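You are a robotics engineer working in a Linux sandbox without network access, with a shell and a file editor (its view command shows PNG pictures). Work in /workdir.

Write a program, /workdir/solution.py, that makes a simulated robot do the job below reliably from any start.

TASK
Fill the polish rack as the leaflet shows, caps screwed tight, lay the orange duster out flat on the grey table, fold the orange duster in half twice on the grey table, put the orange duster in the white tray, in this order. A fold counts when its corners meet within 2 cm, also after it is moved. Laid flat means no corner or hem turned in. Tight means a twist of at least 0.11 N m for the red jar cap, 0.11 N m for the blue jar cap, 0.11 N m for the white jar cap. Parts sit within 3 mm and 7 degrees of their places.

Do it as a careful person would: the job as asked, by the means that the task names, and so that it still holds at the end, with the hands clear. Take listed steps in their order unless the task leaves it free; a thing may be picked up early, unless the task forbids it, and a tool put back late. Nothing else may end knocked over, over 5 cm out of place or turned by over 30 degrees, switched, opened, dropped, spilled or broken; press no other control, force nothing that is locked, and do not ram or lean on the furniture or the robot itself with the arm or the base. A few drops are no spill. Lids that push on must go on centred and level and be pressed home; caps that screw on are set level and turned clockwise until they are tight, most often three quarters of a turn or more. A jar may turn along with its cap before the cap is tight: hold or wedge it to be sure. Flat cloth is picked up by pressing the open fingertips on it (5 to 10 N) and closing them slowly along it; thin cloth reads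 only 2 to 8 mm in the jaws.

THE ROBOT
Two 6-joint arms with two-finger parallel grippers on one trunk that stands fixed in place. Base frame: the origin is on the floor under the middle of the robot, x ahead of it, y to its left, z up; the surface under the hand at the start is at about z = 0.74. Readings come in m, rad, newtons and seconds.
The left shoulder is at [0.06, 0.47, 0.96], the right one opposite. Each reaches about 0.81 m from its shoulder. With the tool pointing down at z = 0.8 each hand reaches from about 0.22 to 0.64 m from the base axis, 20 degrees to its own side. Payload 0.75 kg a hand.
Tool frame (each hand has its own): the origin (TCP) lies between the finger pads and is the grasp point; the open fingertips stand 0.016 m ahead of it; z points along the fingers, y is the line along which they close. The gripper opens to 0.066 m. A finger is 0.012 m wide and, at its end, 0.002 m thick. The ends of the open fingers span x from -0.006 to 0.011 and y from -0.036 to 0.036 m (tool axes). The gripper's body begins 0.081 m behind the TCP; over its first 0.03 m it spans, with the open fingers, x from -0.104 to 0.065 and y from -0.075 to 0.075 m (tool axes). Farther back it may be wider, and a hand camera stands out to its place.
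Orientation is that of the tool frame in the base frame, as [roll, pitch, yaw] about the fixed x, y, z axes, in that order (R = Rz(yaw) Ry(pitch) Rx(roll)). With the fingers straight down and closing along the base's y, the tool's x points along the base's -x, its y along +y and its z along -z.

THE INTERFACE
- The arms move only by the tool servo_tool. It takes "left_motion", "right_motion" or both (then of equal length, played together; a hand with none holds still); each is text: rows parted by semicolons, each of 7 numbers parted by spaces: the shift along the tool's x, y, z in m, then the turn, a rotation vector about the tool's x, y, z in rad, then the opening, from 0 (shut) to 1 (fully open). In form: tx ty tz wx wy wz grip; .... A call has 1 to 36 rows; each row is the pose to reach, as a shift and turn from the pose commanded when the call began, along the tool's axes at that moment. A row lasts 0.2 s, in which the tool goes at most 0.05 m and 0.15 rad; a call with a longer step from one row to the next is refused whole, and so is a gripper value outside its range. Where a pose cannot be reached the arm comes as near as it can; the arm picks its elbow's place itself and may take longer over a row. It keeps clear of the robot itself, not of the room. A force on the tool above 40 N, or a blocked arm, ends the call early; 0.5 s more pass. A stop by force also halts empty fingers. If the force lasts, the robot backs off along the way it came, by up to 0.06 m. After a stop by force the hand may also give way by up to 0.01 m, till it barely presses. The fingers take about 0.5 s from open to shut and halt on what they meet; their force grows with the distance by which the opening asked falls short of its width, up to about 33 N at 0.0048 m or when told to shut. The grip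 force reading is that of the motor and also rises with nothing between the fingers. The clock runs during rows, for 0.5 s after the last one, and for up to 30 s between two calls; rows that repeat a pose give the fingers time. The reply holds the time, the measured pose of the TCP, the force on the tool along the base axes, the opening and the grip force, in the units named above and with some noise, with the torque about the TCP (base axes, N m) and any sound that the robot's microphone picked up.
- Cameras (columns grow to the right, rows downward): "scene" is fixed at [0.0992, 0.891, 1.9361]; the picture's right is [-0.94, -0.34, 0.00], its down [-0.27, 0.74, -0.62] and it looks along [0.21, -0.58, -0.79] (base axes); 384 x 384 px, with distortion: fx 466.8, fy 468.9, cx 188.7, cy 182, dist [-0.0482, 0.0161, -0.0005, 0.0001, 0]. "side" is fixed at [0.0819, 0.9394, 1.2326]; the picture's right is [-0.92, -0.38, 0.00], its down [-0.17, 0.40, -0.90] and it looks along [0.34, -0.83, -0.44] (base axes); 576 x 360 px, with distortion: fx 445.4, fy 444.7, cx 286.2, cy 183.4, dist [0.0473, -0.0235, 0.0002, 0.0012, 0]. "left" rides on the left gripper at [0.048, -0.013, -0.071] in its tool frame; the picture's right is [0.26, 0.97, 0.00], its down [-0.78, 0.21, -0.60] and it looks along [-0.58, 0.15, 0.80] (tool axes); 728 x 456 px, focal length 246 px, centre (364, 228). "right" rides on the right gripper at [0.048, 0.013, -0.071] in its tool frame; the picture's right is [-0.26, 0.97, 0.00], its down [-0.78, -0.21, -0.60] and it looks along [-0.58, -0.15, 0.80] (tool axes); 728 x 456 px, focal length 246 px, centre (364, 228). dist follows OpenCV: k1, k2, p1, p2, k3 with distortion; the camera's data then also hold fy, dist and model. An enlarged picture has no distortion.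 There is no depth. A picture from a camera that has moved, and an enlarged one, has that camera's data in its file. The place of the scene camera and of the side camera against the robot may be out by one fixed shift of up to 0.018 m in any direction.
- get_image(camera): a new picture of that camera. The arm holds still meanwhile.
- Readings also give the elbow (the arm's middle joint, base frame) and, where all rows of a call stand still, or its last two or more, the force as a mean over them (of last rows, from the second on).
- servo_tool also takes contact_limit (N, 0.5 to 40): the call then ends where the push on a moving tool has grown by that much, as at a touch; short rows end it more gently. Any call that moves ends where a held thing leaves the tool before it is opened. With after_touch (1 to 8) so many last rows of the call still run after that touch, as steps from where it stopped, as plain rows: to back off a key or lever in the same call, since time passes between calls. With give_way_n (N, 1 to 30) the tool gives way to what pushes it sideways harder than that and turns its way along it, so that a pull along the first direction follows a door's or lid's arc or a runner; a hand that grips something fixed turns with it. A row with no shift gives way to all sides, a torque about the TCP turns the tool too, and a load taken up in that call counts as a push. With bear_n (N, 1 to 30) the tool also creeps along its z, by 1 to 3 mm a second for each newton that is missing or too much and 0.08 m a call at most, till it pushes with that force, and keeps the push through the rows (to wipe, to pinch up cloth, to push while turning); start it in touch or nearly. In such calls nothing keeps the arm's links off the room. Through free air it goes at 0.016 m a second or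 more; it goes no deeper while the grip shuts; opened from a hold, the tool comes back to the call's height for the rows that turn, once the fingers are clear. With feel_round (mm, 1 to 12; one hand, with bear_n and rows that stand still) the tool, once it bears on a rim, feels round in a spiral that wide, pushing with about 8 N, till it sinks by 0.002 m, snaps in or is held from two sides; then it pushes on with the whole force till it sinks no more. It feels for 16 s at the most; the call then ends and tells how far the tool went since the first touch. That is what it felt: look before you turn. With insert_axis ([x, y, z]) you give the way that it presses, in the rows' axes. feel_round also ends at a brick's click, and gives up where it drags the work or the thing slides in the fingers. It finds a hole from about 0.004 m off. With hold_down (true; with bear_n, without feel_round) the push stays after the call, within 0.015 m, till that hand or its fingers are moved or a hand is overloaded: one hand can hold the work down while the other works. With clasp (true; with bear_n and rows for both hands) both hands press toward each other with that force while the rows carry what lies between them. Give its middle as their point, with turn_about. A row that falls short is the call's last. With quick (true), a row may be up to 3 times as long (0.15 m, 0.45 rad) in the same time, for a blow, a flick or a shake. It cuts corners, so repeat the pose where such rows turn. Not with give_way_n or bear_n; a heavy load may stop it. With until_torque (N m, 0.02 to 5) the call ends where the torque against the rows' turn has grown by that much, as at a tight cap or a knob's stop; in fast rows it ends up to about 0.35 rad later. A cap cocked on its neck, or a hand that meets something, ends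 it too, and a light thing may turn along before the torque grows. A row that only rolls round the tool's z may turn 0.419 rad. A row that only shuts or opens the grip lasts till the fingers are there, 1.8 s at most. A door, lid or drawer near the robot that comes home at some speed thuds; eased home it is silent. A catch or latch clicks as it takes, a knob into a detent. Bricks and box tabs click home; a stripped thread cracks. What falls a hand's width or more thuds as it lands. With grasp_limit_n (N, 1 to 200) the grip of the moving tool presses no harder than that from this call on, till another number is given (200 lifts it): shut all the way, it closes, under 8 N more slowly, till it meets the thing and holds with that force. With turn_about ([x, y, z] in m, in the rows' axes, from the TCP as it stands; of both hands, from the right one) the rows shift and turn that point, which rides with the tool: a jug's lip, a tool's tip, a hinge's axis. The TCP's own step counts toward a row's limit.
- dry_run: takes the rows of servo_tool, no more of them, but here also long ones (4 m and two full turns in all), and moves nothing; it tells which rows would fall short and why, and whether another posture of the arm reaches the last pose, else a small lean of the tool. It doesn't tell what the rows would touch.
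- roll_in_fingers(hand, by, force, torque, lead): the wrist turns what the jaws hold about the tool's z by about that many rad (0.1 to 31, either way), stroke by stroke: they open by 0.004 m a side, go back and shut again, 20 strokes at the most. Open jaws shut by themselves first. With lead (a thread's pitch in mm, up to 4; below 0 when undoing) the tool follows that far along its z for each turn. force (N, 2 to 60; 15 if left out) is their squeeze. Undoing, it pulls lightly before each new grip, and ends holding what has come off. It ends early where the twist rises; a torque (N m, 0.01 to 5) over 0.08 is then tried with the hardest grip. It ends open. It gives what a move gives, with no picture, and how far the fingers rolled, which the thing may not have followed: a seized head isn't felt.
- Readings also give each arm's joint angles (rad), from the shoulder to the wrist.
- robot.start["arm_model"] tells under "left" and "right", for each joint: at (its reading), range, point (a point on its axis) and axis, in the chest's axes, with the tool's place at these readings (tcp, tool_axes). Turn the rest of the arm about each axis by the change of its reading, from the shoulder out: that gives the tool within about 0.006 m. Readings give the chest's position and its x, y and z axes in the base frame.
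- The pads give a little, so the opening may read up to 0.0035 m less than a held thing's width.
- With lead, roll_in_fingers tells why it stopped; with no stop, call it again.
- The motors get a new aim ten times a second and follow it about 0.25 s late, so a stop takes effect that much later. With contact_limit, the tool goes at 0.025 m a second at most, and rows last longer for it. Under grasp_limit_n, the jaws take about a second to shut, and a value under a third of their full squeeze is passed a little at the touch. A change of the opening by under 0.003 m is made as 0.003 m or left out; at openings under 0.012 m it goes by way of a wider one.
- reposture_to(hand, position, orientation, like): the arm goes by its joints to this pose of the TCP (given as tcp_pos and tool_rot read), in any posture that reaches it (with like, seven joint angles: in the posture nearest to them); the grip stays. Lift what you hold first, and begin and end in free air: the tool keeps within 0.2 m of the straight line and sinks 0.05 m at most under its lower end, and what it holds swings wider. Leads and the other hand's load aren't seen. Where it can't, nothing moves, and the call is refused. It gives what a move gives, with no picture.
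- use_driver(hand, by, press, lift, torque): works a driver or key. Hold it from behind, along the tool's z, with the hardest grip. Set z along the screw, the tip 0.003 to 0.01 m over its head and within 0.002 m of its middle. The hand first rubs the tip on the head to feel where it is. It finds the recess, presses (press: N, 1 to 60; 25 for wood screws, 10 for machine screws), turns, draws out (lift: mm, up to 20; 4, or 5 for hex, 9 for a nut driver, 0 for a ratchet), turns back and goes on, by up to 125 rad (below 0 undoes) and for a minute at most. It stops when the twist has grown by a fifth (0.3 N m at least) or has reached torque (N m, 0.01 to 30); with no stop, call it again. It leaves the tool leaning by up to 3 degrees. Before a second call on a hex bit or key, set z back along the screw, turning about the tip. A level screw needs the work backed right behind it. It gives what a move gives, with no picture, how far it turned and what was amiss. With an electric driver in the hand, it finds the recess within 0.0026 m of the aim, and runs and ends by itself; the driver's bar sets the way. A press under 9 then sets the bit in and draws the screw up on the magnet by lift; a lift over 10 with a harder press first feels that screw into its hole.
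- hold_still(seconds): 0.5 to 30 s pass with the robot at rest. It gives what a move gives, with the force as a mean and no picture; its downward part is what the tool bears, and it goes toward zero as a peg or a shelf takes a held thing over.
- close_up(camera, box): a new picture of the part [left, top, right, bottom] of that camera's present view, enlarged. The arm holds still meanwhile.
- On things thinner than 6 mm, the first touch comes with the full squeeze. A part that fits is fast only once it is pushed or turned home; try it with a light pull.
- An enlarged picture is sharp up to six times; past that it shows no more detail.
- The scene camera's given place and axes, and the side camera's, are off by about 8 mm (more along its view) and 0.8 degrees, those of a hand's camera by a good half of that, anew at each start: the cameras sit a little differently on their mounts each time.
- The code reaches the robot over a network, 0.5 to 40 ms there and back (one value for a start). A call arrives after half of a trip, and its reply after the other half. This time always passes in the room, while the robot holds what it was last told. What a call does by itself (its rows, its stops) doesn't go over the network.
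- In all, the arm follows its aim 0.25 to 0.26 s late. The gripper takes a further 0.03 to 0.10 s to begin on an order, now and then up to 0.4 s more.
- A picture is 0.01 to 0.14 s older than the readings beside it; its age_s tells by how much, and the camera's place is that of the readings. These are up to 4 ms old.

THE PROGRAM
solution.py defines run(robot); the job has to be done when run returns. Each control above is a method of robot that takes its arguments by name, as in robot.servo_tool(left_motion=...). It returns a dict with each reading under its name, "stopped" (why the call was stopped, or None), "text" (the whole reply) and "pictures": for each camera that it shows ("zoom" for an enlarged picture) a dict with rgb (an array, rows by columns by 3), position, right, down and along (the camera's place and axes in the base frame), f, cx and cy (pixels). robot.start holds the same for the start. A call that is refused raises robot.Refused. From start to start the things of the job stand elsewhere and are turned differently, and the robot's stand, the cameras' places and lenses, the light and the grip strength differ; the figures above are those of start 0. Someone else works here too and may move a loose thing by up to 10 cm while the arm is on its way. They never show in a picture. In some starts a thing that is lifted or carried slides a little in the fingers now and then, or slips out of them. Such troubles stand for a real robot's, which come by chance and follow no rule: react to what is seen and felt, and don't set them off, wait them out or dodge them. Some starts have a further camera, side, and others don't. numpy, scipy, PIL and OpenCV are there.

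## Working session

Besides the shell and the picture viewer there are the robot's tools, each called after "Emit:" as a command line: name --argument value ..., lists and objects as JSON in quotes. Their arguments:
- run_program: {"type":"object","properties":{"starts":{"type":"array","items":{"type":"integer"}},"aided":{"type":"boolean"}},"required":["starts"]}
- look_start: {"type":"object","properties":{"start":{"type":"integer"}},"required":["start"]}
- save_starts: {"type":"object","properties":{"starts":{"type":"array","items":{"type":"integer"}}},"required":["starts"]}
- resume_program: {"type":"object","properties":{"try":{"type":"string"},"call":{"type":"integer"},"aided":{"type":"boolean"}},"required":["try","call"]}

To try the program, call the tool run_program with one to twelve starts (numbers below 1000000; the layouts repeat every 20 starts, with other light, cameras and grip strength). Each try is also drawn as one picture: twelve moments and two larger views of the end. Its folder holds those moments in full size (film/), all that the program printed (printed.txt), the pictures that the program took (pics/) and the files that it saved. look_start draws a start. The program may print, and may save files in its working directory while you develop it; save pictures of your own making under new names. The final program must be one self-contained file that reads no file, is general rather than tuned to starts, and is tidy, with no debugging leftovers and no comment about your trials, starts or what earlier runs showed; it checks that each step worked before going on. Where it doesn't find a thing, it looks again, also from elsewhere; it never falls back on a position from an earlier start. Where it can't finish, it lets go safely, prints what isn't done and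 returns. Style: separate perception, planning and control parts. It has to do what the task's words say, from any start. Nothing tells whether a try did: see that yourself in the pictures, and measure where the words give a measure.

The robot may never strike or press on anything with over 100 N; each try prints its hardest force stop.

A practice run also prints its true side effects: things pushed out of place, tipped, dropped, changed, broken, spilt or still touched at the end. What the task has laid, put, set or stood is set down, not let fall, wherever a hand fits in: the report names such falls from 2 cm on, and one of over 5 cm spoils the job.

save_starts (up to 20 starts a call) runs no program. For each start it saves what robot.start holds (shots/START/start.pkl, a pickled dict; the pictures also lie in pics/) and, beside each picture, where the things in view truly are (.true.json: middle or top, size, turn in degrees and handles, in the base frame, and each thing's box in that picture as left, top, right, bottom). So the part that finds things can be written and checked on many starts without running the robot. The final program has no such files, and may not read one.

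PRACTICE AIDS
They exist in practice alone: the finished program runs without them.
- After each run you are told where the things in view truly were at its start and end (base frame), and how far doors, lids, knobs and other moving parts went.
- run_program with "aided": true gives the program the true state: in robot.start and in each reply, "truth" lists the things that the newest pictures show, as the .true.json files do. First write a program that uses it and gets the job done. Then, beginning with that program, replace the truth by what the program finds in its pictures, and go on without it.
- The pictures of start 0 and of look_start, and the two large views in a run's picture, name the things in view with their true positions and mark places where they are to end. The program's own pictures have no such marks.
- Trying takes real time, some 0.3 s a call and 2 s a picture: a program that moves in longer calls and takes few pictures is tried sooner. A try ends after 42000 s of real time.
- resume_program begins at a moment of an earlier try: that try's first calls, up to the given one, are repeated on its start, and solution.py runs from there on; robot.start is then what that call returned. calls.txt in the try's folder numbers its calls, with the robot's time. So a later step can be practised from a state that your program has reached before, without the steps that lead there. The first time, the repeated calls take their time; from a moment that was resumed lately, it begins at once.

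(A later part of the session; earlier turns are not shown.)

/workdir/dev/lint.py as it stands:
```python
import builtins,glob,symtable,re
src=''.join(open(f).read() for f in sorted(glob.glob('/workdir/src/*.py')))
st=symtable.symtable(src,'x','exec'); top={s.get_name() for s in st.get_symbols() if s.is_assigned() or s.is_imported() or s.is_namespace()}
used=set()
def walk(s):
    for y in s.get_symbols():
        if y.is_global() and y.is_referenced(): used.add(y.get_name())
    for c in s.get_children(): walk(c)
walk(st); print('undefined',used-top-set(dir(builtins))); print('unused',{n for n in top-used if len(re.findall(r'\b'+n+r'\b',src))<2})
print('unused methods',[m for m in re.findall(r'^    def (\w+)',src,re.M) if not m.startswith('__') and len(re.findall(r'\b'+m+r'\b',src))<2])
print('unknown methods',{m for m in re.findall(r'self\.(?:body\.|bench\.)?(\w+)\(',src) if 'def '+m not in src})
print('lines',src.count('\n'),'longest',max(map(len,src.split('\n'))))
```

```bash
cd /workdir; python3 dev/lint.py; ls -t exp | head -20; diff -ru dev/src_v127 src; cat exp/lg.py | head -60
```

```text
undefined set()
unused set()
unused methods []
unknown methods {'likeness'}
lines 2546 longest 156
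p1.py
r6.py
k1.py
r5.py
r4.py
w1.py
z3.py
z2.py
r3.py
lg.py
r2.py
n0.py
r1.py
z1.py
j2.py
j1.py
a2.py
u1.py
a1.py
d13.py
diff -ru dev/src_v127/b_control.py src/b_control.py
--- dev/src_v127/b_control.py	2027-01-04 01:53:25.047990058 +0000
+++ src/b_control.py	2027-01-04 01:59:53.656146712 +0000
@@ -220,6 +220,14 @@
     def move(self, goals, **options):
         return self.follow({arm: [frame] for arm, frame in goals.items()}, **options)
 
+    def lift_to(self, arm, frame, **options):
+        """Moves up to a pose, and on again where the arm stays under it, as it does after pressing on something."""
+        for _ in range(4):
+            stopped = self.move({arm: frame}, **options)
+            if stopped or arm.tool[2, 3] > frame[2, 3] - 0.005:
+                return stopped
+        return "the arm does not rise"
+
     def line_up(self, arm, point, target, way, within=0.0008):
         """Brings a point of the tool onto the line that runs along the way through the target."""
         for _ in range(4):
diff -ru dev/src_v127/c_views.py src/c_views.py
--- dev/src_v127/c_views.py	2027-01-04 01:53:25.047970518 +0000
+++ src/c_views.py	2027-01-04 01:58:36.335659658 +0000
@@ -115,6 +115,14 @@
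         logs = np.log(self.colours(points) / self.white() + 0.02)
         return logs @ np.array([[1, -1, 0], [0, -1, 1], [1 / 3] * 3]).T
 
+    def showing_only(self, yellow):
+        """The whole view in one shade, in which only yellow things stand out, or else only green ones."""
+        red, green, blue = np.moveaxis(self.rgb / self.white(), -1, 0)
+        shade = np.clip(250 * (2 * green - red - blue) * ((red > 0.9 * green) == yellow), 5, 50).astype(np.float32)
+        view = copy.copy(self)
+        view.rgb, view.clear = np.dstack([cv2.GaussianBlur(shade, (0, 0), 1)] * 3), np.ones_like(self.clear)
+        return view
+
     def edges_near(self, points, directions, span):
         """Seeks the strongest edge across each model point, up to `span` metres to either side.
 
diff -ru dev/src_v127/e_parts.py src/e_parts.py
--- dev/src_v127/e_parts.py	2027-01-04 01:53:25.048131828 +0000
+++ src/e_parts.py	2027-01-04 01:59:53.655700752 +0000
@@ -105,15 +105,31 @@
     return frame @ pose(rot((spin if form is CAP else spin - wrap(spin, 2 * np.pi / form.turns)) * Z))
 
 
-def fit_in_hand(view, form, expected):
+class ColouredFaces:
+    """A model of a block's coloured top and nearer end. The edges across them, which tell its distance, count thrice."""
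+    spans = (0.007, 0.007, 0.004, 0.0025, 0.002)
+
+    @staticmethod
+    def edges(eye):
+        side = np.array([[0.023, 0.008, 0.001], [0.023, 0.008, 0.056], [-0.0224, 0.008, 0.056]]) * [np.sign(eye[0]), 1, 1]
+        side = side if abs(eye[0]) > 0.023 else side[1:]
+        pairs = np.stack([side, side * [1, -1, 1]], axis=1)
+        return Shape([], [np.vstack([side, pairs[::-1, 1]]), pairs[0], pairs[-1]], 0.0015).edges(eye)
+
+
+def fit_in_hand(view, part, expected):
     """The pose of a held part, which may have slid or swivelled between the jaws."""
-    jaw_axis = np.abs(view.tool[:3, 1] @ expected[:3, :3])
-    slack = (0.01,) * 3 + ((0.1,) * 3 if form is CAP else tuple(0.004 + 0.2 * jaw_axis ** 2))
+    form, jaw_axis = part.form, np.abs(view.tool[:3, 1] @ expected[:3, :3])
+    shape, spans, play, enough = form.shape, (0.004, 0.0025, 0.0015, 0.001), 0.004, 0.8
+    if form is BLOCK and jaw_axis[1] > 0.9:
+        view, shape, spans = view.showing_only(yellow=part.tint[0] > 0), ColouredFaces, ColouredFaces.spans
+        play, enough = 0.02, 0.9
+    slack = (0.01,) * 3 + ((0.1,) * 3 if form is CAP else tuple(play + 0.2 * jaw_axis ** 2))
     pads, fits = view.tool @ pose(position=0.01 * Z), []
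     for swivel, slide in itertools.product((0, -0.17, 0.17, -0.38, 0.38, -0.65, 0.65), (0, 0.005, -0.005)):
         start = pads @ nudge([0, 0, slide, 0, swivel, 0]) @ inv(pads) @ expected
-        fits.append(fit_shape([view], form.shape, start, (0.004, 0.0025, 0.0015, 0.001), slack))
-        if fits[-1].matched > 0.8:
+        fits.append(fit_shape([view], shape, start, spans, slack))
+        if fits[-1].matched > enough:
             break
     best = max(fits, key=lambda fit: fit.matched - 8 * norm(fit.frame[:3, 3] - expected[:3, 3]))
     best.frame = turned_like(form, best.frame, expected)
@@ -122,10 +138,13 @@
 
 def fit_in_seat(view, part, seat):
     """The pose of a part that stands in or just over its seat, or None if the view shows no such part."""
+    shape, spans = part.form.shape, (0.003, 0.002, 0.0012)
+    if part.form is BLOCK:
+        view, shape, spans = view.showing_only(yellow=part.tint[0] > 0), ColouredFaces, ColouredFaces.spans
     starts = [shifted(seat, rise * Z) for rise in (0, 0.005, 0.01)]
     floor = seat[2, 3] - 1 if part.form is CAP else seat[2, 3] + RACK_TOP - RACK_FLOOR + 0.002
-    best = max((fit_shape([view], part.form.shape, start, (0.003, 0.002, 0.0012), (0.003, 0.003, 0.02, 0.05, 0.05, 0.1), floor)
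-                for start in starts), key=lambda fit: fit.merit)
+    best = max((fit_shape([view], shape, start, spans, (0.003, 0.003, 0.02, 0.05, 0.05, 0.1), floor) for start in starts),
+               key=lambda fit: fit.merit)
     if best.matched < 0.62 or best.visible < 0.3 or norm((inv(seat) @ best.frame)[:2, 3]) > 0.004:
         return None
     return best.frame
diff -ru dev/src_v127/k_rack_job.py src/k_rack_job.py
--- dev/src_v127/k_rack_job.py	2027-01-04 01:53:25.048217898 +0000
+++ src/k_rack_job.py	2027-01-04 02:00:35.967396485 +0000
@@ -116,16 +116,24 @@
         self.check_hold(part)
         expected = self.arm.tool @ inv(self.grip.tool)
         view = self.body.look(self.arm, apply(expected, part.form.points), 0.008)
-        fit = fit_in_hand(view, part.form, expected)
+        fit = fit_in_hand(view, part, expected)
         if fit.matched < 0.6:
             raise Setback(f"the {part.name} sits askew in the fingers")
         self.grip.tool = inv(fit.frame) @ view.tool
 
-    def cross_to(self, part, goal):
-        """Carries the part over to a pose of the tool, as low as is safe."""
-        outline = [along_outline(rectangle(0, 0, *part.form.size[:2], z), 0.008)[0] for z in (0, 0.015)]
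+    def cross_to(self, part, goal, sag=0.0):
+        """Carries the part over to a pose of the tool, as low as is safe if it may hang lower by `sag`.
+
+        The way is taken in short stretches, and given up where the jaws show that the part has slid.
+        """
+        outline = [along_outline(rectangle(0, 0, *part.form.size[:2], z), 0.008)[0] for z in (-sag, 0, 0.015)]
         way = lowest_crossing(self.arm, goal, apply(inv(self.grip.tool), np.vstack(outline)), self.obstacles(part))
-        if self.body.move({self.arm: way[0]}, speed=0.1) or self.body.follow({self.arm: way[1:]}, speed=0.1):
+        stretches = np.array_split(self.arm.route(way[1:], 24), 1 + int(norm((way[-1] - way[0])[:3, 3]) / 0.04))
+        opening = self.arm.opening
+        stopped = self.body.lift_to(self.arm, way[0], speed=0.1)
+        for stretch in stretches:
+            stopped = stopped or abs(self.arm.opening - opening) > 0.004 or self.body.trace({self.arm: stretch}, speed=0.1)
+        if stopped:
             raise Setback(f"the way with the {part.name} was cut short")
 
     def carry(self, part, depth):
@@ -160,7 +168,8 @@
             self.body.feel_in(self.arm)
         if self.body.creep(self.arm, foot, target, -Z, [0.003, -0.001]) > 0.55 * depth:
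             return False
-        return fit_in_seat(self.body.look(self.arm, apply(seat, part.form.points), 0.012), part, seat) is not None
+        frame = fit_in_seat(self.body.look(self.arm, apply(seat, part.form.points), 0.012), part, seat)
+        return frame is not None and frame[2, 3] < seat[2, 3] + 0.009
 
     def set_in(self, part):
         depth = CAP_SET if part.form is CAP else POCKET_DEPTH
@@ -169,7 +178,7 @@
             if self.lower(part, seat, depth):
                 self.taken_from = None
                 return
-            self.body.move({self.arm: shifted(seat @ self.grip.tool, (depth + 0.014) * Z)}, speed=0.05, rest=1)
+            self.body.lift_to(self.arm, shifted(seat @ self.grip.tool, (depth + 0.014) * Z), speed=0.05, rest=1)
             self.see_in_hand(part)
         raise Setback(f"the {part.name} does not go into its place")
 
@@ -221,7 +230,8 @@
 
     def put_down(self, part):
         """Sets the held part down where it was taken from."""
-        self.cross_to(part, shifted(self.taken_from, 0.018 * Z))
+        self.cross_to(part, shifted(self.taken_from, 0.024 * Z), sag=0.015)
+        self.body.move({self.arm: shifted(self.taken_from, 0.02 * Z)}, speed=0.08)
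         points = apply(inv(self.grip.tool), part.form.points)
         lowest = points[np.argmin(points @ self.taken_from[2, :3])]
         ground = at_height(apply(self.taken_from, lowest), apply(part.frame, part.form.points)[:, 2].min())
# compact logging of the whole job
import json
def start_no():
    import re; return int(re.search(r'start(\d+)',os.getcwd()).group(1))
_print=print
def print(*a,**k): _print(*a,**k) if k else say('PRINT',*a)
def I(x): return np.round(np.asarray(x)*1000).astype(int).tolist()
def fl(F): return '%s y%.0f'%(mm(F[:2,3]),dg(bearing(F[:3,0])))
def describe(T): return 'y%.0f l%.0f>%.0f'%(dg(yaw_of(T)),dg(norm(lean_of(T))),dg(bearing(T[:3,2])))
def C4(): return np.array(D.truth['orange duster']['own_corners'])
def ordered(C): c=C.mean(0); return C[[np.argmax((C-c)@d) for d in ([1,1,0],[1,-1,0],[-1,1,0],[-1,-1,0])]]
_Spread=Spread.__init__
def _init(s,views,*a,**k): _Spread(s,views,*a,**k); D.views=views
Spread.__init__=_init
for kv in globals().get('P','').split(','):
    if kv: globals()[kv.split('=')[0]]=float(kv.split('=')[1])
D.order=None; D.stage='spread'; D.rec={}
def has_truth(): return 'orange duster' in D.truth
def label():
    C=C4(); o=np.argsort(-C[:,1]); L=sorted(o[:2],key=lambda i:C[i,2]); R=sorted(o[2:],key=lambda i:C[i,2]); return [L[0],L[1],R[1],R[0]]
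def label_flat():
    C=C4(); c=C.mean(0); return [int(np.argmax((C-c)@d)) for d in ([-1,1,0],[1,1,0],[1,-1,0],[-1,-1,0])]
def true_max(): C=C4(); return 1000*norm((C[:,None]-C)[...,:2]).max()
def offs():
    C=C4()[D.order]; d=C-C[0]; t=D.truth['orange duster']; r=unit((C.mean(0)-t['centre'])*[1,1,0]); out=rot(np.pi/4*Z)@r; side=rot(-np.pi/4*Z)@r
    return 'out',I(d@out)[1:],'side',I(d@side)[1:],'z',I(d[1:,2]),'MAX',round(true_max())
def note(key,value): D.rec[key]=value
def note_truth(key):
    if has_truth(): note(key,dict(n=D.n,C=C4()[D.order].tolist(),centre=list(D.truth['orange duster']['centre'])))
def _sv(sp,w,*a,**k):
    hx.dump((D.views,C4() if has_truth() else None,w,D.stage,D.order,a),'v/%04ds.spr'%D.n); c=sp.centre; h={'spread':.2,'f1':.16}.get(D.stage,.11)
    chart_png(D.views,sp,c[:2]-h,c[:2]+h,sp.outline[0,2]); r=(D.stage,'a%.2f'%(sp.area/SIDE**2))
    if D.stage=='spread':
        if has_truth(): D.order=label_flat(); note_truth('flat')
        return r+((I(sp.spans()),) if sp.area>.93*SIDE**2 else ())
    if not has_truth(): return r+(I(sp.spans()),)
    note_truth(D.stage)
    if D.stage=='f1': C=C4()[D.order]; return r+('L',I(C[1]-C[0]),'R',I(C[2]-C[3]))
    return r+offs()
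watch('survey',lambda *a,**k:_sv(*a,**k),DusterWork)
def stage(name,tag,ck=None):
    f=getattr(DusterWork,name)
    def g(w,*a):
        D.stage=tag
        if ck: w.sp=a[0] if a else None; w.order=D.order; checkpoint('%s%d'%(ck,D.n),w)
        return f(w,*a)
    setattr(DusterWork,name,g)
_say=say
def say(*a):
    if not (a[0] in('checkpoint',) or a[-1] is None): _say(*a)
stage('spread_out','spread','sp'); stage('fold_once','f1','flat'); stage('fold_twice','f2','strip'); stage('bring_beside_tray','shove','stack'); stage('tow','tow','staged')
def _pin(r,w,G,*a):
    o=[float(mm(x.opening)) for x in G]; note('pinch_'+D.stage,o); note('pose_'+D.stage,[describe(x.tool) for x in G]); return o
watch('pinch',_pin,DusterWork)
watch('slide',lambda r,w,p,f,g:(p.name,I((g-f)[:2,3]),'miss',I((r-g)[:2,3])),DusterWork)
watch('far_left_corner',lambda r,w,e:(note_truth('held'),note('target',[r[0].tolist(),r[1].tolist()]),I(r[0]-e)[:2],round(dg(bearing(r[1]))),float(mm(w.right.opening)))[2:],DusterWork)
watch('make_room',lambda r,w:(I([w.edge,w.mat[1,3]-.145]),'front',I(w.front[:2]),'dish',fl(w.homes[0]),'tray',fl(w.homes[1])),DusterWork)
_oot=DusterWork.open_on_table
def _o(w,aw,*a):
    if D.stage!='spread': note('end_'+D.stage,[(describe(x.tool),I(tip_of(x.tool)-TABLE*Z),float(mm(x.opening))) for x in aw])
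```

```bash
cd /workdir && cat src/k_rack_job.py src/m_run.py; wc -l src/*.py
```

```text
SAFE_HEIGHT = MAT + 0.085
FULL_FORCE = 200
# With this grip the pads slip on a cap once it is well past tight.
CAP_FORCE = 17
TIGHT_TWIST = 0.11
POCKET_DEPTH = RACK_TOP - RACK_FLOOR
STROKE_START, STROKE_END = 2.6, -2.1


class RackWork:
    """Fills the rack with the left hand."""

    def __init__(self, bench):
        self.bench, self.body, self.arm = bench, bench.body, bench.body.left
        self.parts = leaflet_parts()
        self.seated = []
        self.ground = bench.rack @ pose(position=[-0.11, 0.03, 0.02])
        self.grip = self.taken_from = None

    def seat(self, part, depth=CAP_SET):
        rise = JAR.size[2] - depth if part.form is CAP else 0
        return self.bench.rack @ pose(position=[POCKET_X, POCKETS[part.pocket], RACK_FLOOR + rise])

    def obstacles(self, but):
        boxes = [(self.bench.rack, RACK_SIZE)]
        for part in self.parts:
            if part is not but and part.frame is not None:
                boxes += solid_boxes(part.form, self.seat(part, CAP_TIGHT) if part in self.seated else part.frame)
        return boxes

    def rise(self):
        """Lifts the hand clear of everything on the mat."""
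        lift = SAFE_HEIGHT - apply(self.arm.tool, PAD)[2]
        if lift > 0.004:
            self.body.move({self.arm: nearest_reachable(self.arm, shifted(self.arm.tool, lift * Z))}, speed=0.12)

    def register_rack(self, view):
        """Takes the rack's pose from a view; tells whether the view showed it."""
        contents = [apply(inv(self.bench.rack) @ self.seat(part, CAP_TIGHT), part.form.points) for part in self.seated]
        rack = refit_rack(view, self.bench.rack, contents)
        if rack is not None:
            self.bench.rack = rack
            for points in contents:
                view.hide(apply(rack, points))
        return rack is not None

    def views_of(self, points, sides):
        views = []
        for side in sides:
            self.body.move({self.arm: vantage(self.arm, points, heading(side))}, grip=1, rest=2)
            views.append(self.body.look(self.arm, points, 0.03))
        return views

    def survey(self, wanted):
        """Finds the rack and the loose parts, looking closer, farther and from other sides until the wanted part shows."""
        self.rise()
        for widen, sides in ((0, (0.0, 2.2, -2.2)), (0.08, (3.1, 1.5, -1.5)), (0.16, (0.7, -0.7, 2.6))):
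            ground = apply(self.ground, along_outline(rectangle(0, 0, 0.28 + widen, 0.36 + widen, 0), 0.06)[0])
            views = self.views_of(ground, sides)
            if not any([self.register_rack(view) for view in views[::-1]]):
                self.bench.search_rack(self.arm)
            taken = [apply(self.bench.rack, RACK_OUTLINE)]
            for part in self.parts:
                if part not in self.seated:
                    part.frame = find_part(views, part, ground.mean(axis=0), 0.28, taken)
                    taken += [] if part.frame is None else [apply(part.frame, part.form.points)]
            for top in top_candidates(views, wanted, ground.mean(axis=0), 0.28, taken)[:2]:
                if wanted.frame is None:
                    wanted.frame = find_part(self.views_of(top + rectangle(0, 0, 0.1, 0.1, 0), sides), wanted, top, 0.04, taken)
            if wanted.frame is not None:
                return
        raise Setback(f"the {wanted.name} was not found")

    def hover_over(self, part):
        """Brings the open hand over the part and looks, until the part stands where the hand expects it."""
        for _ in range(5):
            grip = choose_grip(self.arm, part, self.seat(part), self.obstacles(part))
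            taking = part.frame @ grip.tool
            hover = shifted(taking, -taking[:3, 2] * (SAFE_HEIGHT - apply(taking, PAD)[2]))
            self.rise()
            self.body.move({self.arm: nearest_reachable(self.arm, hover)}, grip=1, rest=2)
            view = self.body.look(self.arm, apply(part.frame, part.form.points), 0.02)
            fit = best_pose([view], part.form, [part.frame], part.frame, tilt=0.01)
            if fit.matched < 0.6 or fit.visible < 0.4:
                self.survey(part)
                continue
            moved, part.frame = norm(fit.frame[:3, 3] - part.frame[:3, 3]), fit.frame
            if moved < 0.01:
                return grip
        raise Setback(f"the {part.name} could not be made out")

    def take(self, part, grip):
        """Grips the part and lifts it a little."""
        taking = part.frame @ grip.tool
        gap = max(part.form.size[2] - part.form.shoulder - 0.008, 0) + part.form.bite + 0.005
        target, way = apply(taking, PAD), taking[:3, 2]
        self.body.move({self.arm: shifted(taking, -(gap + 0.006) * way)}, speed=0.1, grip=grip.opening / FULL_OPENING)
        self.body.creep(self.arm, PAD, target, way, [gap])
        self.body.line_up(self.arm, PAD, target, way, within=0.0012)
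        if self.body.creep(self.arm, PAD, target, way, [0.55 * gap, 0.004, 0, 0]) > 0.004:
            raise Setback(f"the fingers met something on their way to the {part.name}")
        self.body.line_up(self.arm, PAD, target, way, within=0.0012)
        self.body.set_grip([self.arm], 0, grasp_limit_n=CAP_FORCE if part.form is CAP else FULL_FORCE)
        self.grip = Grip(inv(squared_in_jaws(inv(self.arm.tool) @ part.frame, grip)), grip.width, grip.opening)
        self.check_hold(part)
        self.taken_from = self.arm.tool
        self.body.move({self.arm: shifted(self.arm.tool, 0.014 * Z)}, speed=0.06, rest=1)
        self.see_in_hand(part)

    def check_hold(self, part):
        if not -0.005 < self.arm.opening - self.grip.width < 0.004:
            raise Setback(f"the {part.name} is not between the fingers")

    def see_in_hand(self, part):
        """Measures how the part sits in the fingers."""
        self.check_hold(part)
        expected = self.arm.tool @ inv(self.grip.tool)
        view = self.body.look(self.arm, apply(expected, part.form.points), 0.008)
        fit = fit_in_hand(view, part, expected)
        if fit.matched < 0.6:
            raise Setback(f"the {part.name} sits askew in the fingers")
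        self.grip.tool = inv(fit.frame) @ view.tool

    def cross_to(self, part, goal, sag=0.0):
        """Carries the part over to a pose of the tool, as low as is safe if it may hang lower by `sag`.

        The way is taken in short stretches, and given up where the jaws show that the part has slid.
        """
        outline = [along_outline(rectangle(0, 0, *part.form.size[:2], z), 0.008)[0] for z in (-sag, 0, 0.015)]
        way = lowest_crossing(self.arm, goal, apply(inv(self.grip.tool), np.vstack(outline)), self.obstacles(part))
        stretches = np.array_split(self.arm.route(way[1:], 24), 1 + int(norm((way[-1] - way[0])[:3, 3]) / 0.04))
        opening = self.arm.opening
        stopped = self.body.lift_to(self.arm, way[0], speed=0.1)
        for stretch in stretches:
            stopped = stopped or abs(self.arm.opening - opening) > 0.004 or self.body.trace({self.arm: stretch}, speed=0.1)
        if stopped:
            raise Setback(f"the way with the {part.name} was cut short")

    def carry(self, part, depth):
        """Holds the part over its seat and looks at both, until neither has shifted; returns the seat's pose."""
        for _ in range(4):
            cost, seat = choose_turn(self.arm, part.form, self.seat(part), self.grip, self.arm.joints[5], self.obstacles(part))
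            if cost == np.inf:
                raise Setback(f"the {part.name} cannot be set into its place as it is held")
            turn, goal = inv(self.seat(part)) @ seat, shifted(seat @ self.grip.tool, (depth + 0.014) * Z)
            self.cross_to(part, goal)
            self.body.move({self.arm: shifted(goal, -0.004 * Z)}, speed=0.08, rest=2)
            self.see_in_hand(part)
            view = self.body.look(self.arm)
            view.hide(apply(view.tool @ inv(self.grip.tool), part.form.points))
            if not self.register_rack(view):
                raise Setback("the rack is not where it was")
            seat = self.seat(part) @ turn
            miss = inv(seat) @ self.arm.tool @ inv(self.grip.tool)
            if norm(miss[:2, 3]) < 0.008 and np.all(np.abs(rotvec(miss[:3, :3])) < [0.05, 0.05, 1 if part.form is CAP else 0.03]):
                return seat
        raise Setback(f"the {part.name} cannot be brought over its place")

    def lower(self, part, seat, depth):
        """Lowers the held part in, feeling for the way where it catches; tells whether it is then seen to sit."""
        foot, target = inv(self.grip.tool)[:3, 3], seat[:3, 3]
        twist = rotvec(seat[:3, :3] @ self.grip.tool[:3, :3] @ self.arm.tool[:3, :3].T)[2]
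        if part.form is not CAP and abs(twist) > 0.008:
            self.body.roll(self.arm, -twist)
        self.body.creep(self.arm, foot, target, -Z, [depth + 0.006, depth + 0.003, depth + 0.003])
        self.body.line_up(self.arm, foot, target - 0.0005 * X, -Z)
        if self.body.stir_down(self.arm, foot, target + max(depth - 0.007, 0) * Z - 0.0005 * X) > 0.003:
            self.body.feel_in(self.arm)
        if self.body.creep(self.arm, foot, target, -Z, [0.003, -0.001]) > 0.55 * depth:
            return False
        frame = fit_in_seat(self.body.look(self.arm, apply(seat, part.form.points), 0.012), part, seat)
        return frame is not None and frame[2, 3] < seat[2, 3] + 0.009

    def set_in(self, part):
        depth = CAP_SET if part.form is CAP else POCKET_DEPTH
        for _ in range(4):
            seat = self.carry(part, depth)
            if self.lower(part, seat, depth):
                self.taken_from = None
                return
            self.body.lift_to(self.arm, shifted(seat @ self.grip.tool, (depth + 0.014) * Z), speed=0.05, rest=1)
            self.see_in_hand(part)
        raise Setback(f"the {part.name} does not go into its place")

    def grip_cap_anew(self, cap, turned):
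        """Opens the fingers, rolls the wrist back and grips the cap squarely."""
        self.body.set_grip([self.arm], CAP.size[0] + 0.011)
        target = apply(self.seat(cap), (CAP.size[2] - CAP.bite + 0.001 - min(turned * THREAD_LEAD, CAP_TIGHT - CAP_SET)) * Z)
        tool = pose(downward(self.arm.bearing_to(target) + STROKE_START), target + FINGERTIP * Z)
        for _ in range(4):
            if norm(self.arm.tool[:3, 3] - tool[:3, 3]) > 0.003 or angle_between(self.arm.tool[:3, 2], -Z) > 0.035:
                self.body.move({self.arm: shifted(tool, 0.005 * Z)}, turn_rate=0.72)
                self.body.creep(self.arm, FINGERTIP * Z, target, -Z, [0, 0])
            while self.arm.joints[5] < STROKE_START - 0.3:
                self.body.roll(self.arm, max(self.arm.joints[5] - STROKE_START, -1.7))
            self.body.line_up(self.arm, FINGERTIP * Z, target, -Z)
            if norm(apply(self.arm.tool, FINGERTIP * Z) - target) < 0.003:
                break
        self.body.set_grip([self.arm], 0, grasp_limit_n=CAP_FORCE + max(0.0, turned - 12))
        if abs(self.arm.opening - CAP.size[0]) > 0.004:
            raise Setback(f"the {cap.name} is not on its jar")

    def tighten(self, friction):
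        """Turns on in small steps; tells whether the cap resists, twice over, with well more than the twist asked for."""
        twists = [self.arm.twist - friction]
        while len(twists) < 7 and abs(self.arm.opening - CAP.size[0]) < 0.003:
            self.body.roll(self.arm, 0.1)
            twists.append(self.arm.twist - friction)
            if np.mean(sorted(twists)[-2:]) > TIGHT_TWIST + 0.08:
                return True
        return np.median(twists) > TIGHT_TWIST + 0.02

    def screw_tight(self, cap, held_true):
        """Turns the cap stroke by stroke until it is tight."""
        turned, idle_twists = 0.0, [0.05]
        while turned < 20:
            if not held_true or self.arm.joints[5] < STROKE_END + 0.3:
                self.grip_cap_anew(cap, turned)
            start, friction = self.arm.joints[5], max(0.04, np.median(idle_twists))
            stopped = self.body.roll(self.arm, min(start - STROKE_END, 1.7), THREAD_LEAD, 0.14 if turned < 7 else 0.08, until_torque=0.12)
            if abs(self.arm.opening - CAP.size[0]) > 0.004:
                raise Setback(f"the fingers slipped off the {cap.name}")
            held_true = not stopped and self.arm.twist < friction + 0.09
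            if held_true:
                idle_twists.append(self.arm.twist)
            elif self.tighten(friction):
                return
            turned += start - self.arm.joints[5]
        raise Setback(f"the {cap.name} does not get tight")

    def put_down(self, part):
        """Sets the held part down where it was taken from."""
        self.cross_to(part, shifted(self.taken_from, 0.024 * Z), sag=0.015)
        self.body.move({self.arm: shifted(self.taken_from, 0.02 * Z)}, speed=0.08)
        points = apply(inv(self.grip.tool), part.form.points)
        lowest = points[np.argmin(points @ self.taken_from[2, :3])]
        ground = at_height(apply(self.taken_from, lowest), apply(part.frame, part.form.points)[:, 2].min())
        self.body.creep(self.arm, lowest, ground, -Z, [0.006, 0.001])
        self.taken_from = None

    def let_go(self, part):
        """Opens the fingers and lifts the hand away; a part that is not in its place is first put down."""
        for _ in range(3):
            with contextlib.suppress(Setback):
                if self.taken_from is not None and self.arm.opening > 0.012:
                    self.put_down(part)
        self.taken_from = None
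        self.body.set_grip([self.arm], self.arm.opening + 0.008)
        if apply(self.arm.tool, PAD)[2] < SAFE_HEIGHT - 0.02:
            back = shifted(self.arm.tool, -0.028 * self.arm.tool[:3, 2])
            self.body.move({self.arm: nearest_reachable(self.arm, back)}, speed=0.08)
        self.rise()

    def height_over_seat(self, part):
        """Looks at the part's place; returns how high over its seat the part stands there, or None if it does not."""
        self.body.set_grip([self.arm], FULL_OPENING)
        for side in (None, 3.1, 0.0):
            if side is not None:
                self.body.move({self.arm: vantage(self.arm, apply(self.bench.rack, RACK_OUTLINE), heading(side))}, rest=2)
            if self.register_rack(self.body.look(self.arm)):
                seat = self.seat(part, CAP_TIGHT)
                frame = fit_in_seat(self.body.look(self.arm, apply(seat, part.form.points), 0.015), part, seat)
                if frame is not None:
                    part.frame = frame
                    return (inv(seat) @ frame)[2, 3]
        part.frame = None
        return None

    def put_in(self, part):
        on_jar = False
        for _ in range(6):
            tight = part.form is not CAP
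            try:
                if not on_jar:
                    if part.frame is None:
                        self.survey(part)
                    self.take(part, self.hover_over(part))
                    self.set_in(part)
                if part.form is CAP:
                    held = inv(self.grip.tool)
                    self.screw_tight(part, not on_jar and angle_between(held[:3, 2], -Z) < 0.06 and norm(held[:2, 3]) < 0.002)
                    tight = True
            except Setback as setback:
                print(f"Trying again, as {setback}.")
            self.let_go(part)
            height = self.height_over_seat(part)
            if tight and height is not None and height < 0.002:
                self.seated.append(part)
                return
            on_jar = part.form is CAP and height is not None
        raise Setback(f"the {part.name} would not go into its place")

    def fill(self):
        self.body.move({self.arm: nearest_reachable(self.arm, pose(downward(), apply(self.bench.rack, [-0.02, 0, 0.12])))})
        self.body.warm_up(self.arm)
        for part in self.parts:
            self.put_in(part)

def run(robot):
    bench = Bench(Body(robot))
    rack_work, duster_done = None, False
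    try:
        bench.prepare_left()
        bench.prepare_right()
        rack_work = RackWork(bench)
        rack_work.fill()
        DusterWork(bench).finish()
        duster_done = True
    except Setback as setback:
        print(f"Stopping, as {setback}.")
    bench.clear_hands()
    seated = [part.name for part in rack_work.seated] if rack_work else []
    undone = [f"the {part.name} is not in the rack" for part in leaflet_parts() if part.name not in seated]
    undone += [] if duster_done else ["the duster is not folded and put away"]
    print("Not done: " + "; ".join(undone) + "." if undone else "The rack is filled and the folded duster is in the tray.")
   135 src/a_geometry.py
   290 src/b_control.py
   297 src/c_views.py
    76 src/d_rack.py
   176 src/e_parts.py
    51 src/f_table.py
   141 src/g_cloth.py
    95 src/g_corners.py
    75 src/h_plan.py
   123 src/i_grips.py
   141 src/i_hands.py
   115 src/i_ways.py
    90 src/j_job.py
   297 src/k_rack_job.py
   426 src/l_cloth_job.py
    18 src/m_run.py
  2546 total
```

```bash
cd /workdir && cat exp/r6.py; echo ------; cat exp/r5.py | head -60; echo -----; grep -n "likeness" src/*.py | head; grep -n "^import\|^from" src/*.py
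```

```text
# whole job; the cloth sequence again and again with random settings of the first fold
exec(open('/workdir/exp/lg.py').read())
SOFT=float(globals().get('SOFT',110)); MINUTES=SOFT+10
rng=np.random.default_rng(start_no()+5); ROLL=TWIST=SLANT=SPAN=0
_ck=checkpoint
def checkpoint(n,w):
    if n.startswith(('flat','part')): _ck(n,w)
_rl=ridge_legs
def ridge_legs(end,starts):
    legs=_rl(end,starts)
    for a in starts:
        f=lambda p,y,l:(p+(-SLANT*(p[0]-end[0])-a.sense*SPAN)*Y,y+TWIST,l)
        legs[0][a][-1]=f(*legs[0][a][-1]); legs[1][a]=[f(*q) for q in legs[1][a]]
    return legs
_pn=DusterWork.pinch
def pinch(w,g,width,depth,thickest,roll=0.): return _pn(w,g,width,depth,thickest,roll+ROLL if roll else 0.)
DusterWork.pinch=pinch
_rh=DusterWork.ridge_hold
def ridge_hold(w,sp):
    global RIDGE_SKEW,RIDGE_WIDTH,ROLL,TWIST,SLANT,SPAN
    RIDGE_WIDTH,RIDGE_SKEW=[(.046,.17),(.052,.19)][rng.integers(2)]; TWIST=rng.choice([0,.25]); SLANT=rng.choice([0,.25]); SPAN=rng.choice([0,.003])
    note('par',[RIDGE_WIDTH*1000,TWIST,SLANT,SPAN*1000]); h=_rh(w,sp)
    if sp.is_flat() and not h: say('NOHOLD',D.rec['par'])
    return h
DusterWork.ridge_hold=ridge_hold
def again(w):
    for attempt in range(40):
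        hold=w.spread_out(attempt>0); say('par',np.round(D.rec['par'],3).tolist())
        try:
            stack=w.fold_twice(w.fold_once(hold))
            if true_max()>24: D.rec['shove']=D.rec['f2']; raise Setback('skip')
            stack=w.bring_beside_tray(stack); w.corner_gap(stack,.35)
            if true_max()>20.5: raise Setback('table gate')
            w.corner_gap(w.put_away(stack),.45); say('DONE',offs()); flush('done')
        except Setback as e: say('FAIL',D.stage,e); flush(e); w.let_go()
        if time.time()-D.t0>60*SOFT: return True
DusterWork.fold_and_put_away=again
_pb=DusterWork.put_back
def put_back(w):
    global MINUTES
    MINUTES+=30; D.stage='back'; _pb(w)
DusterWork.put_back=put_back
def main(robot):
    begin(robot)
    try: job(robot)
    except Cap: say('cap')
------
# no rack; first folds with random pinches, and several lays within each hold
exec(open('/workdir/exp/lg.py').read())
SOFT=float(globals().get('SOFT',110)); MINUTES=SOFT+5
RackWork.fill=lambda w:None
DusterWork.put_back=lambda w:None
_boxes=DusterWork.boxes
rng=np.random.default_rng(start_no()+5); ROLL=0
_rh=DusterWork.ridge_hold
def ridge_hold(w,sp):
    global RIDGE_SKEW,RIDGE_WIDTH,ROLL
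    for _ in range(2):
        RIDGE_WIDTH=rng.choice([.038,.046,.054,.062]); d=rng.choice([.008,.012,.016]); RIDGE_SKEW=d/RIDGE_WIDTH; ROLL=rng.choice([-.2,0,.2])
        h=_rh(w,sp)
        if h: note('par',[RIDGE_WIDTH*1000,d*1000,ROLL]); return h
DusterWork.ridge_hold=ridge_hold
def LR(w,key):
    w.body.look(w.right); C=C4()[D.order]; D.rec.setdefault('lays',[]).append((key,C.tolist(),[float(mm(a.opening)) for a in w.arms])); say(key,'L',I(C[1]-C[0]),'R',I(C[2]-C[3]))
def vary(lay,kind,s):
    out={}
    for a in lay:
        e=lay[a][-1][0]; way=[]
        for p,y,l in lay[a]:
            x=p[0]-e[0]
            if kind=='twist': y=y+.3*s
            if kind=='slant': p=p+(.3*s*x-.02*s)*Y
            if kind=='incline': p=p+(.02*s*a.sense+.01)*min(1,x/.11)*Z
            if kind=='tilt': l=l+.25*s*Y
            if kind=='span': p=p-a.sense*(.003 if s>0 else -.008)*Y
            way.append((p,y,l))
        if kind=='drag': way=[(p-.015*s*Y,y,l) for p,y,l in way[:-2]]+[(p+.02*s*Y,y,l) for p,y,l in way[-3:]]
        out[a]=[(way[0][0]+.016*Z,*way[0][1:])]+way
    return out
def again(w):
    for attempt in range(60):
        hold=w.spread_out(attempt>0); D.stage='f1'; say('par',np.round(D.rec['par'],3).tolist())
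        try:
            crease=w.crease_place(); st=w.pinch(hold,RIDGE_WIDTH,.005,.012,-RIDGE_SKEW+ROLL); lift,lay=ridge_legs(crease,st); w.carry([lift],.1); LR(w,'hang')
            for kind in rng.choice(['twist','slant','incline','tilt','span','drag'],2,replace=False):
                s=rng.choice([-1,1]); way=vary(lay,kind,s)
                if any(r is None for _,r in plan_ways({a:a.tool for a in way},way,w.boxes()).values()): say('no way',kind,s); continue
                w.carry([{a:way[a][:1] for a in way},{a:way[a][1:] for a in way}],.1); LR(w,'%s%+d'%(kind,s))
                w.carry([{a:[(lay[a][-1][0]+[x,0,z],lay[a][0][1],l*X+.3*a.sense*Y) for x,z,l in((.02,.06,.4),(.09,.125,.2),(.2,.16,.21))] for a in lay}],.1)
            w.carry([lay],.1); LR(w,'base')
            w.open_on_table({arm:-X for arm in hold}); strip=w.survey(along_outline(rectangle(crease[0]+SIDE/4,crease[1],.18,.3,TABLE),.05)[0],TABLE+.008)
            C=C4()[D.order]; L,R=C[1]-C[0],C[2]-C[3]
            if not(strip.is_rectangle(.131,SIDE,.016) and .007<(L[1]+R[1])/2<.015 and 0<L[0]<.016 and R[0]<.016): raise Setback('skip f2')
            stack=w.bring_beside_tray(w.fold_twice(strip))
            if true_max()>21: raise Setback('table gate')
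            w.put_away(stack); say('DONE',offs()); flush('done')
        except Setback as e: say('FAIL',D.stage,e); flush(e); w.let_go()
        if time.time()-D.t0>60*SOFT: return True
DusterWork.fold_and_put_away=again
def main(robot):
    begin(robot)
    try: job(robot)
    except Cap: say('cap')
-----
src/c_views.py:248:    likeness: object
src/c_views.py:262:        layers = np.dstack([lines, self.likeness(*np.moveaxis(colours, -1, 0)) * seen]).astype(np.float32)
src/f_table.py:5:def tray_pattern(name, size, radius, insets, turns, likeness):
src/f_table.py:9:    return Pattern(name, size, Shape([], rims, 0.003), along_outline(rectangle(0, 0, *size), sum(size[:2]) / 3)[0], turns, likeness)
src/g_cloth.py:123:        (indices, likeness), found = self.tips(), []
src/g_cloth.py:124:        likeness = 0.1 + 0.9 * likeness
src/g_cloth.py:128:            merit = likeness[a] * likeness[b] * (0.6 + 0.4 * np.exp(-((way - SIDE) / 0.03) ** 2)) * np.interp(chord, [0.1, 0.15, 0.28, 0.3], [0, 1, 1, 0.1])
src/g_cloth.py:138:                found.append((0.5 * likeness[k] * steps * STEP / SIDE, handles, 0))
src/l_cloth_job.py:198:        indices, likeness = spread.tips()
src/l_cloth_job.py:199:        tips = spread.at(indices[np.argsort(misses * self.chance.random(len(indices)) - likeness)])
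src/a_geometry.py:6:import contextlib
src/a_geometry.py:7:import copy
src/a_geometry.py:8:import functools
src/a_geometry.py:9:import itertools
src/a_geometry.py:10:from dataclasses import dataclass
src/a_geometry.py:12:import cv2
src/a_geometry.py:13:import numpy as np
src/a_geometry.py:14:from scipy.interpolate import interp1d
src/a_geometry.py:15:from scipy.ndimage import maximum_filter1d, uniform_filter1d
src/a_geometry.py:16:from scipy.optimize import least_squares, linear_sum_assignment
src/a_geometry.py:17:from scipy.spatial.transform import Rotation
```

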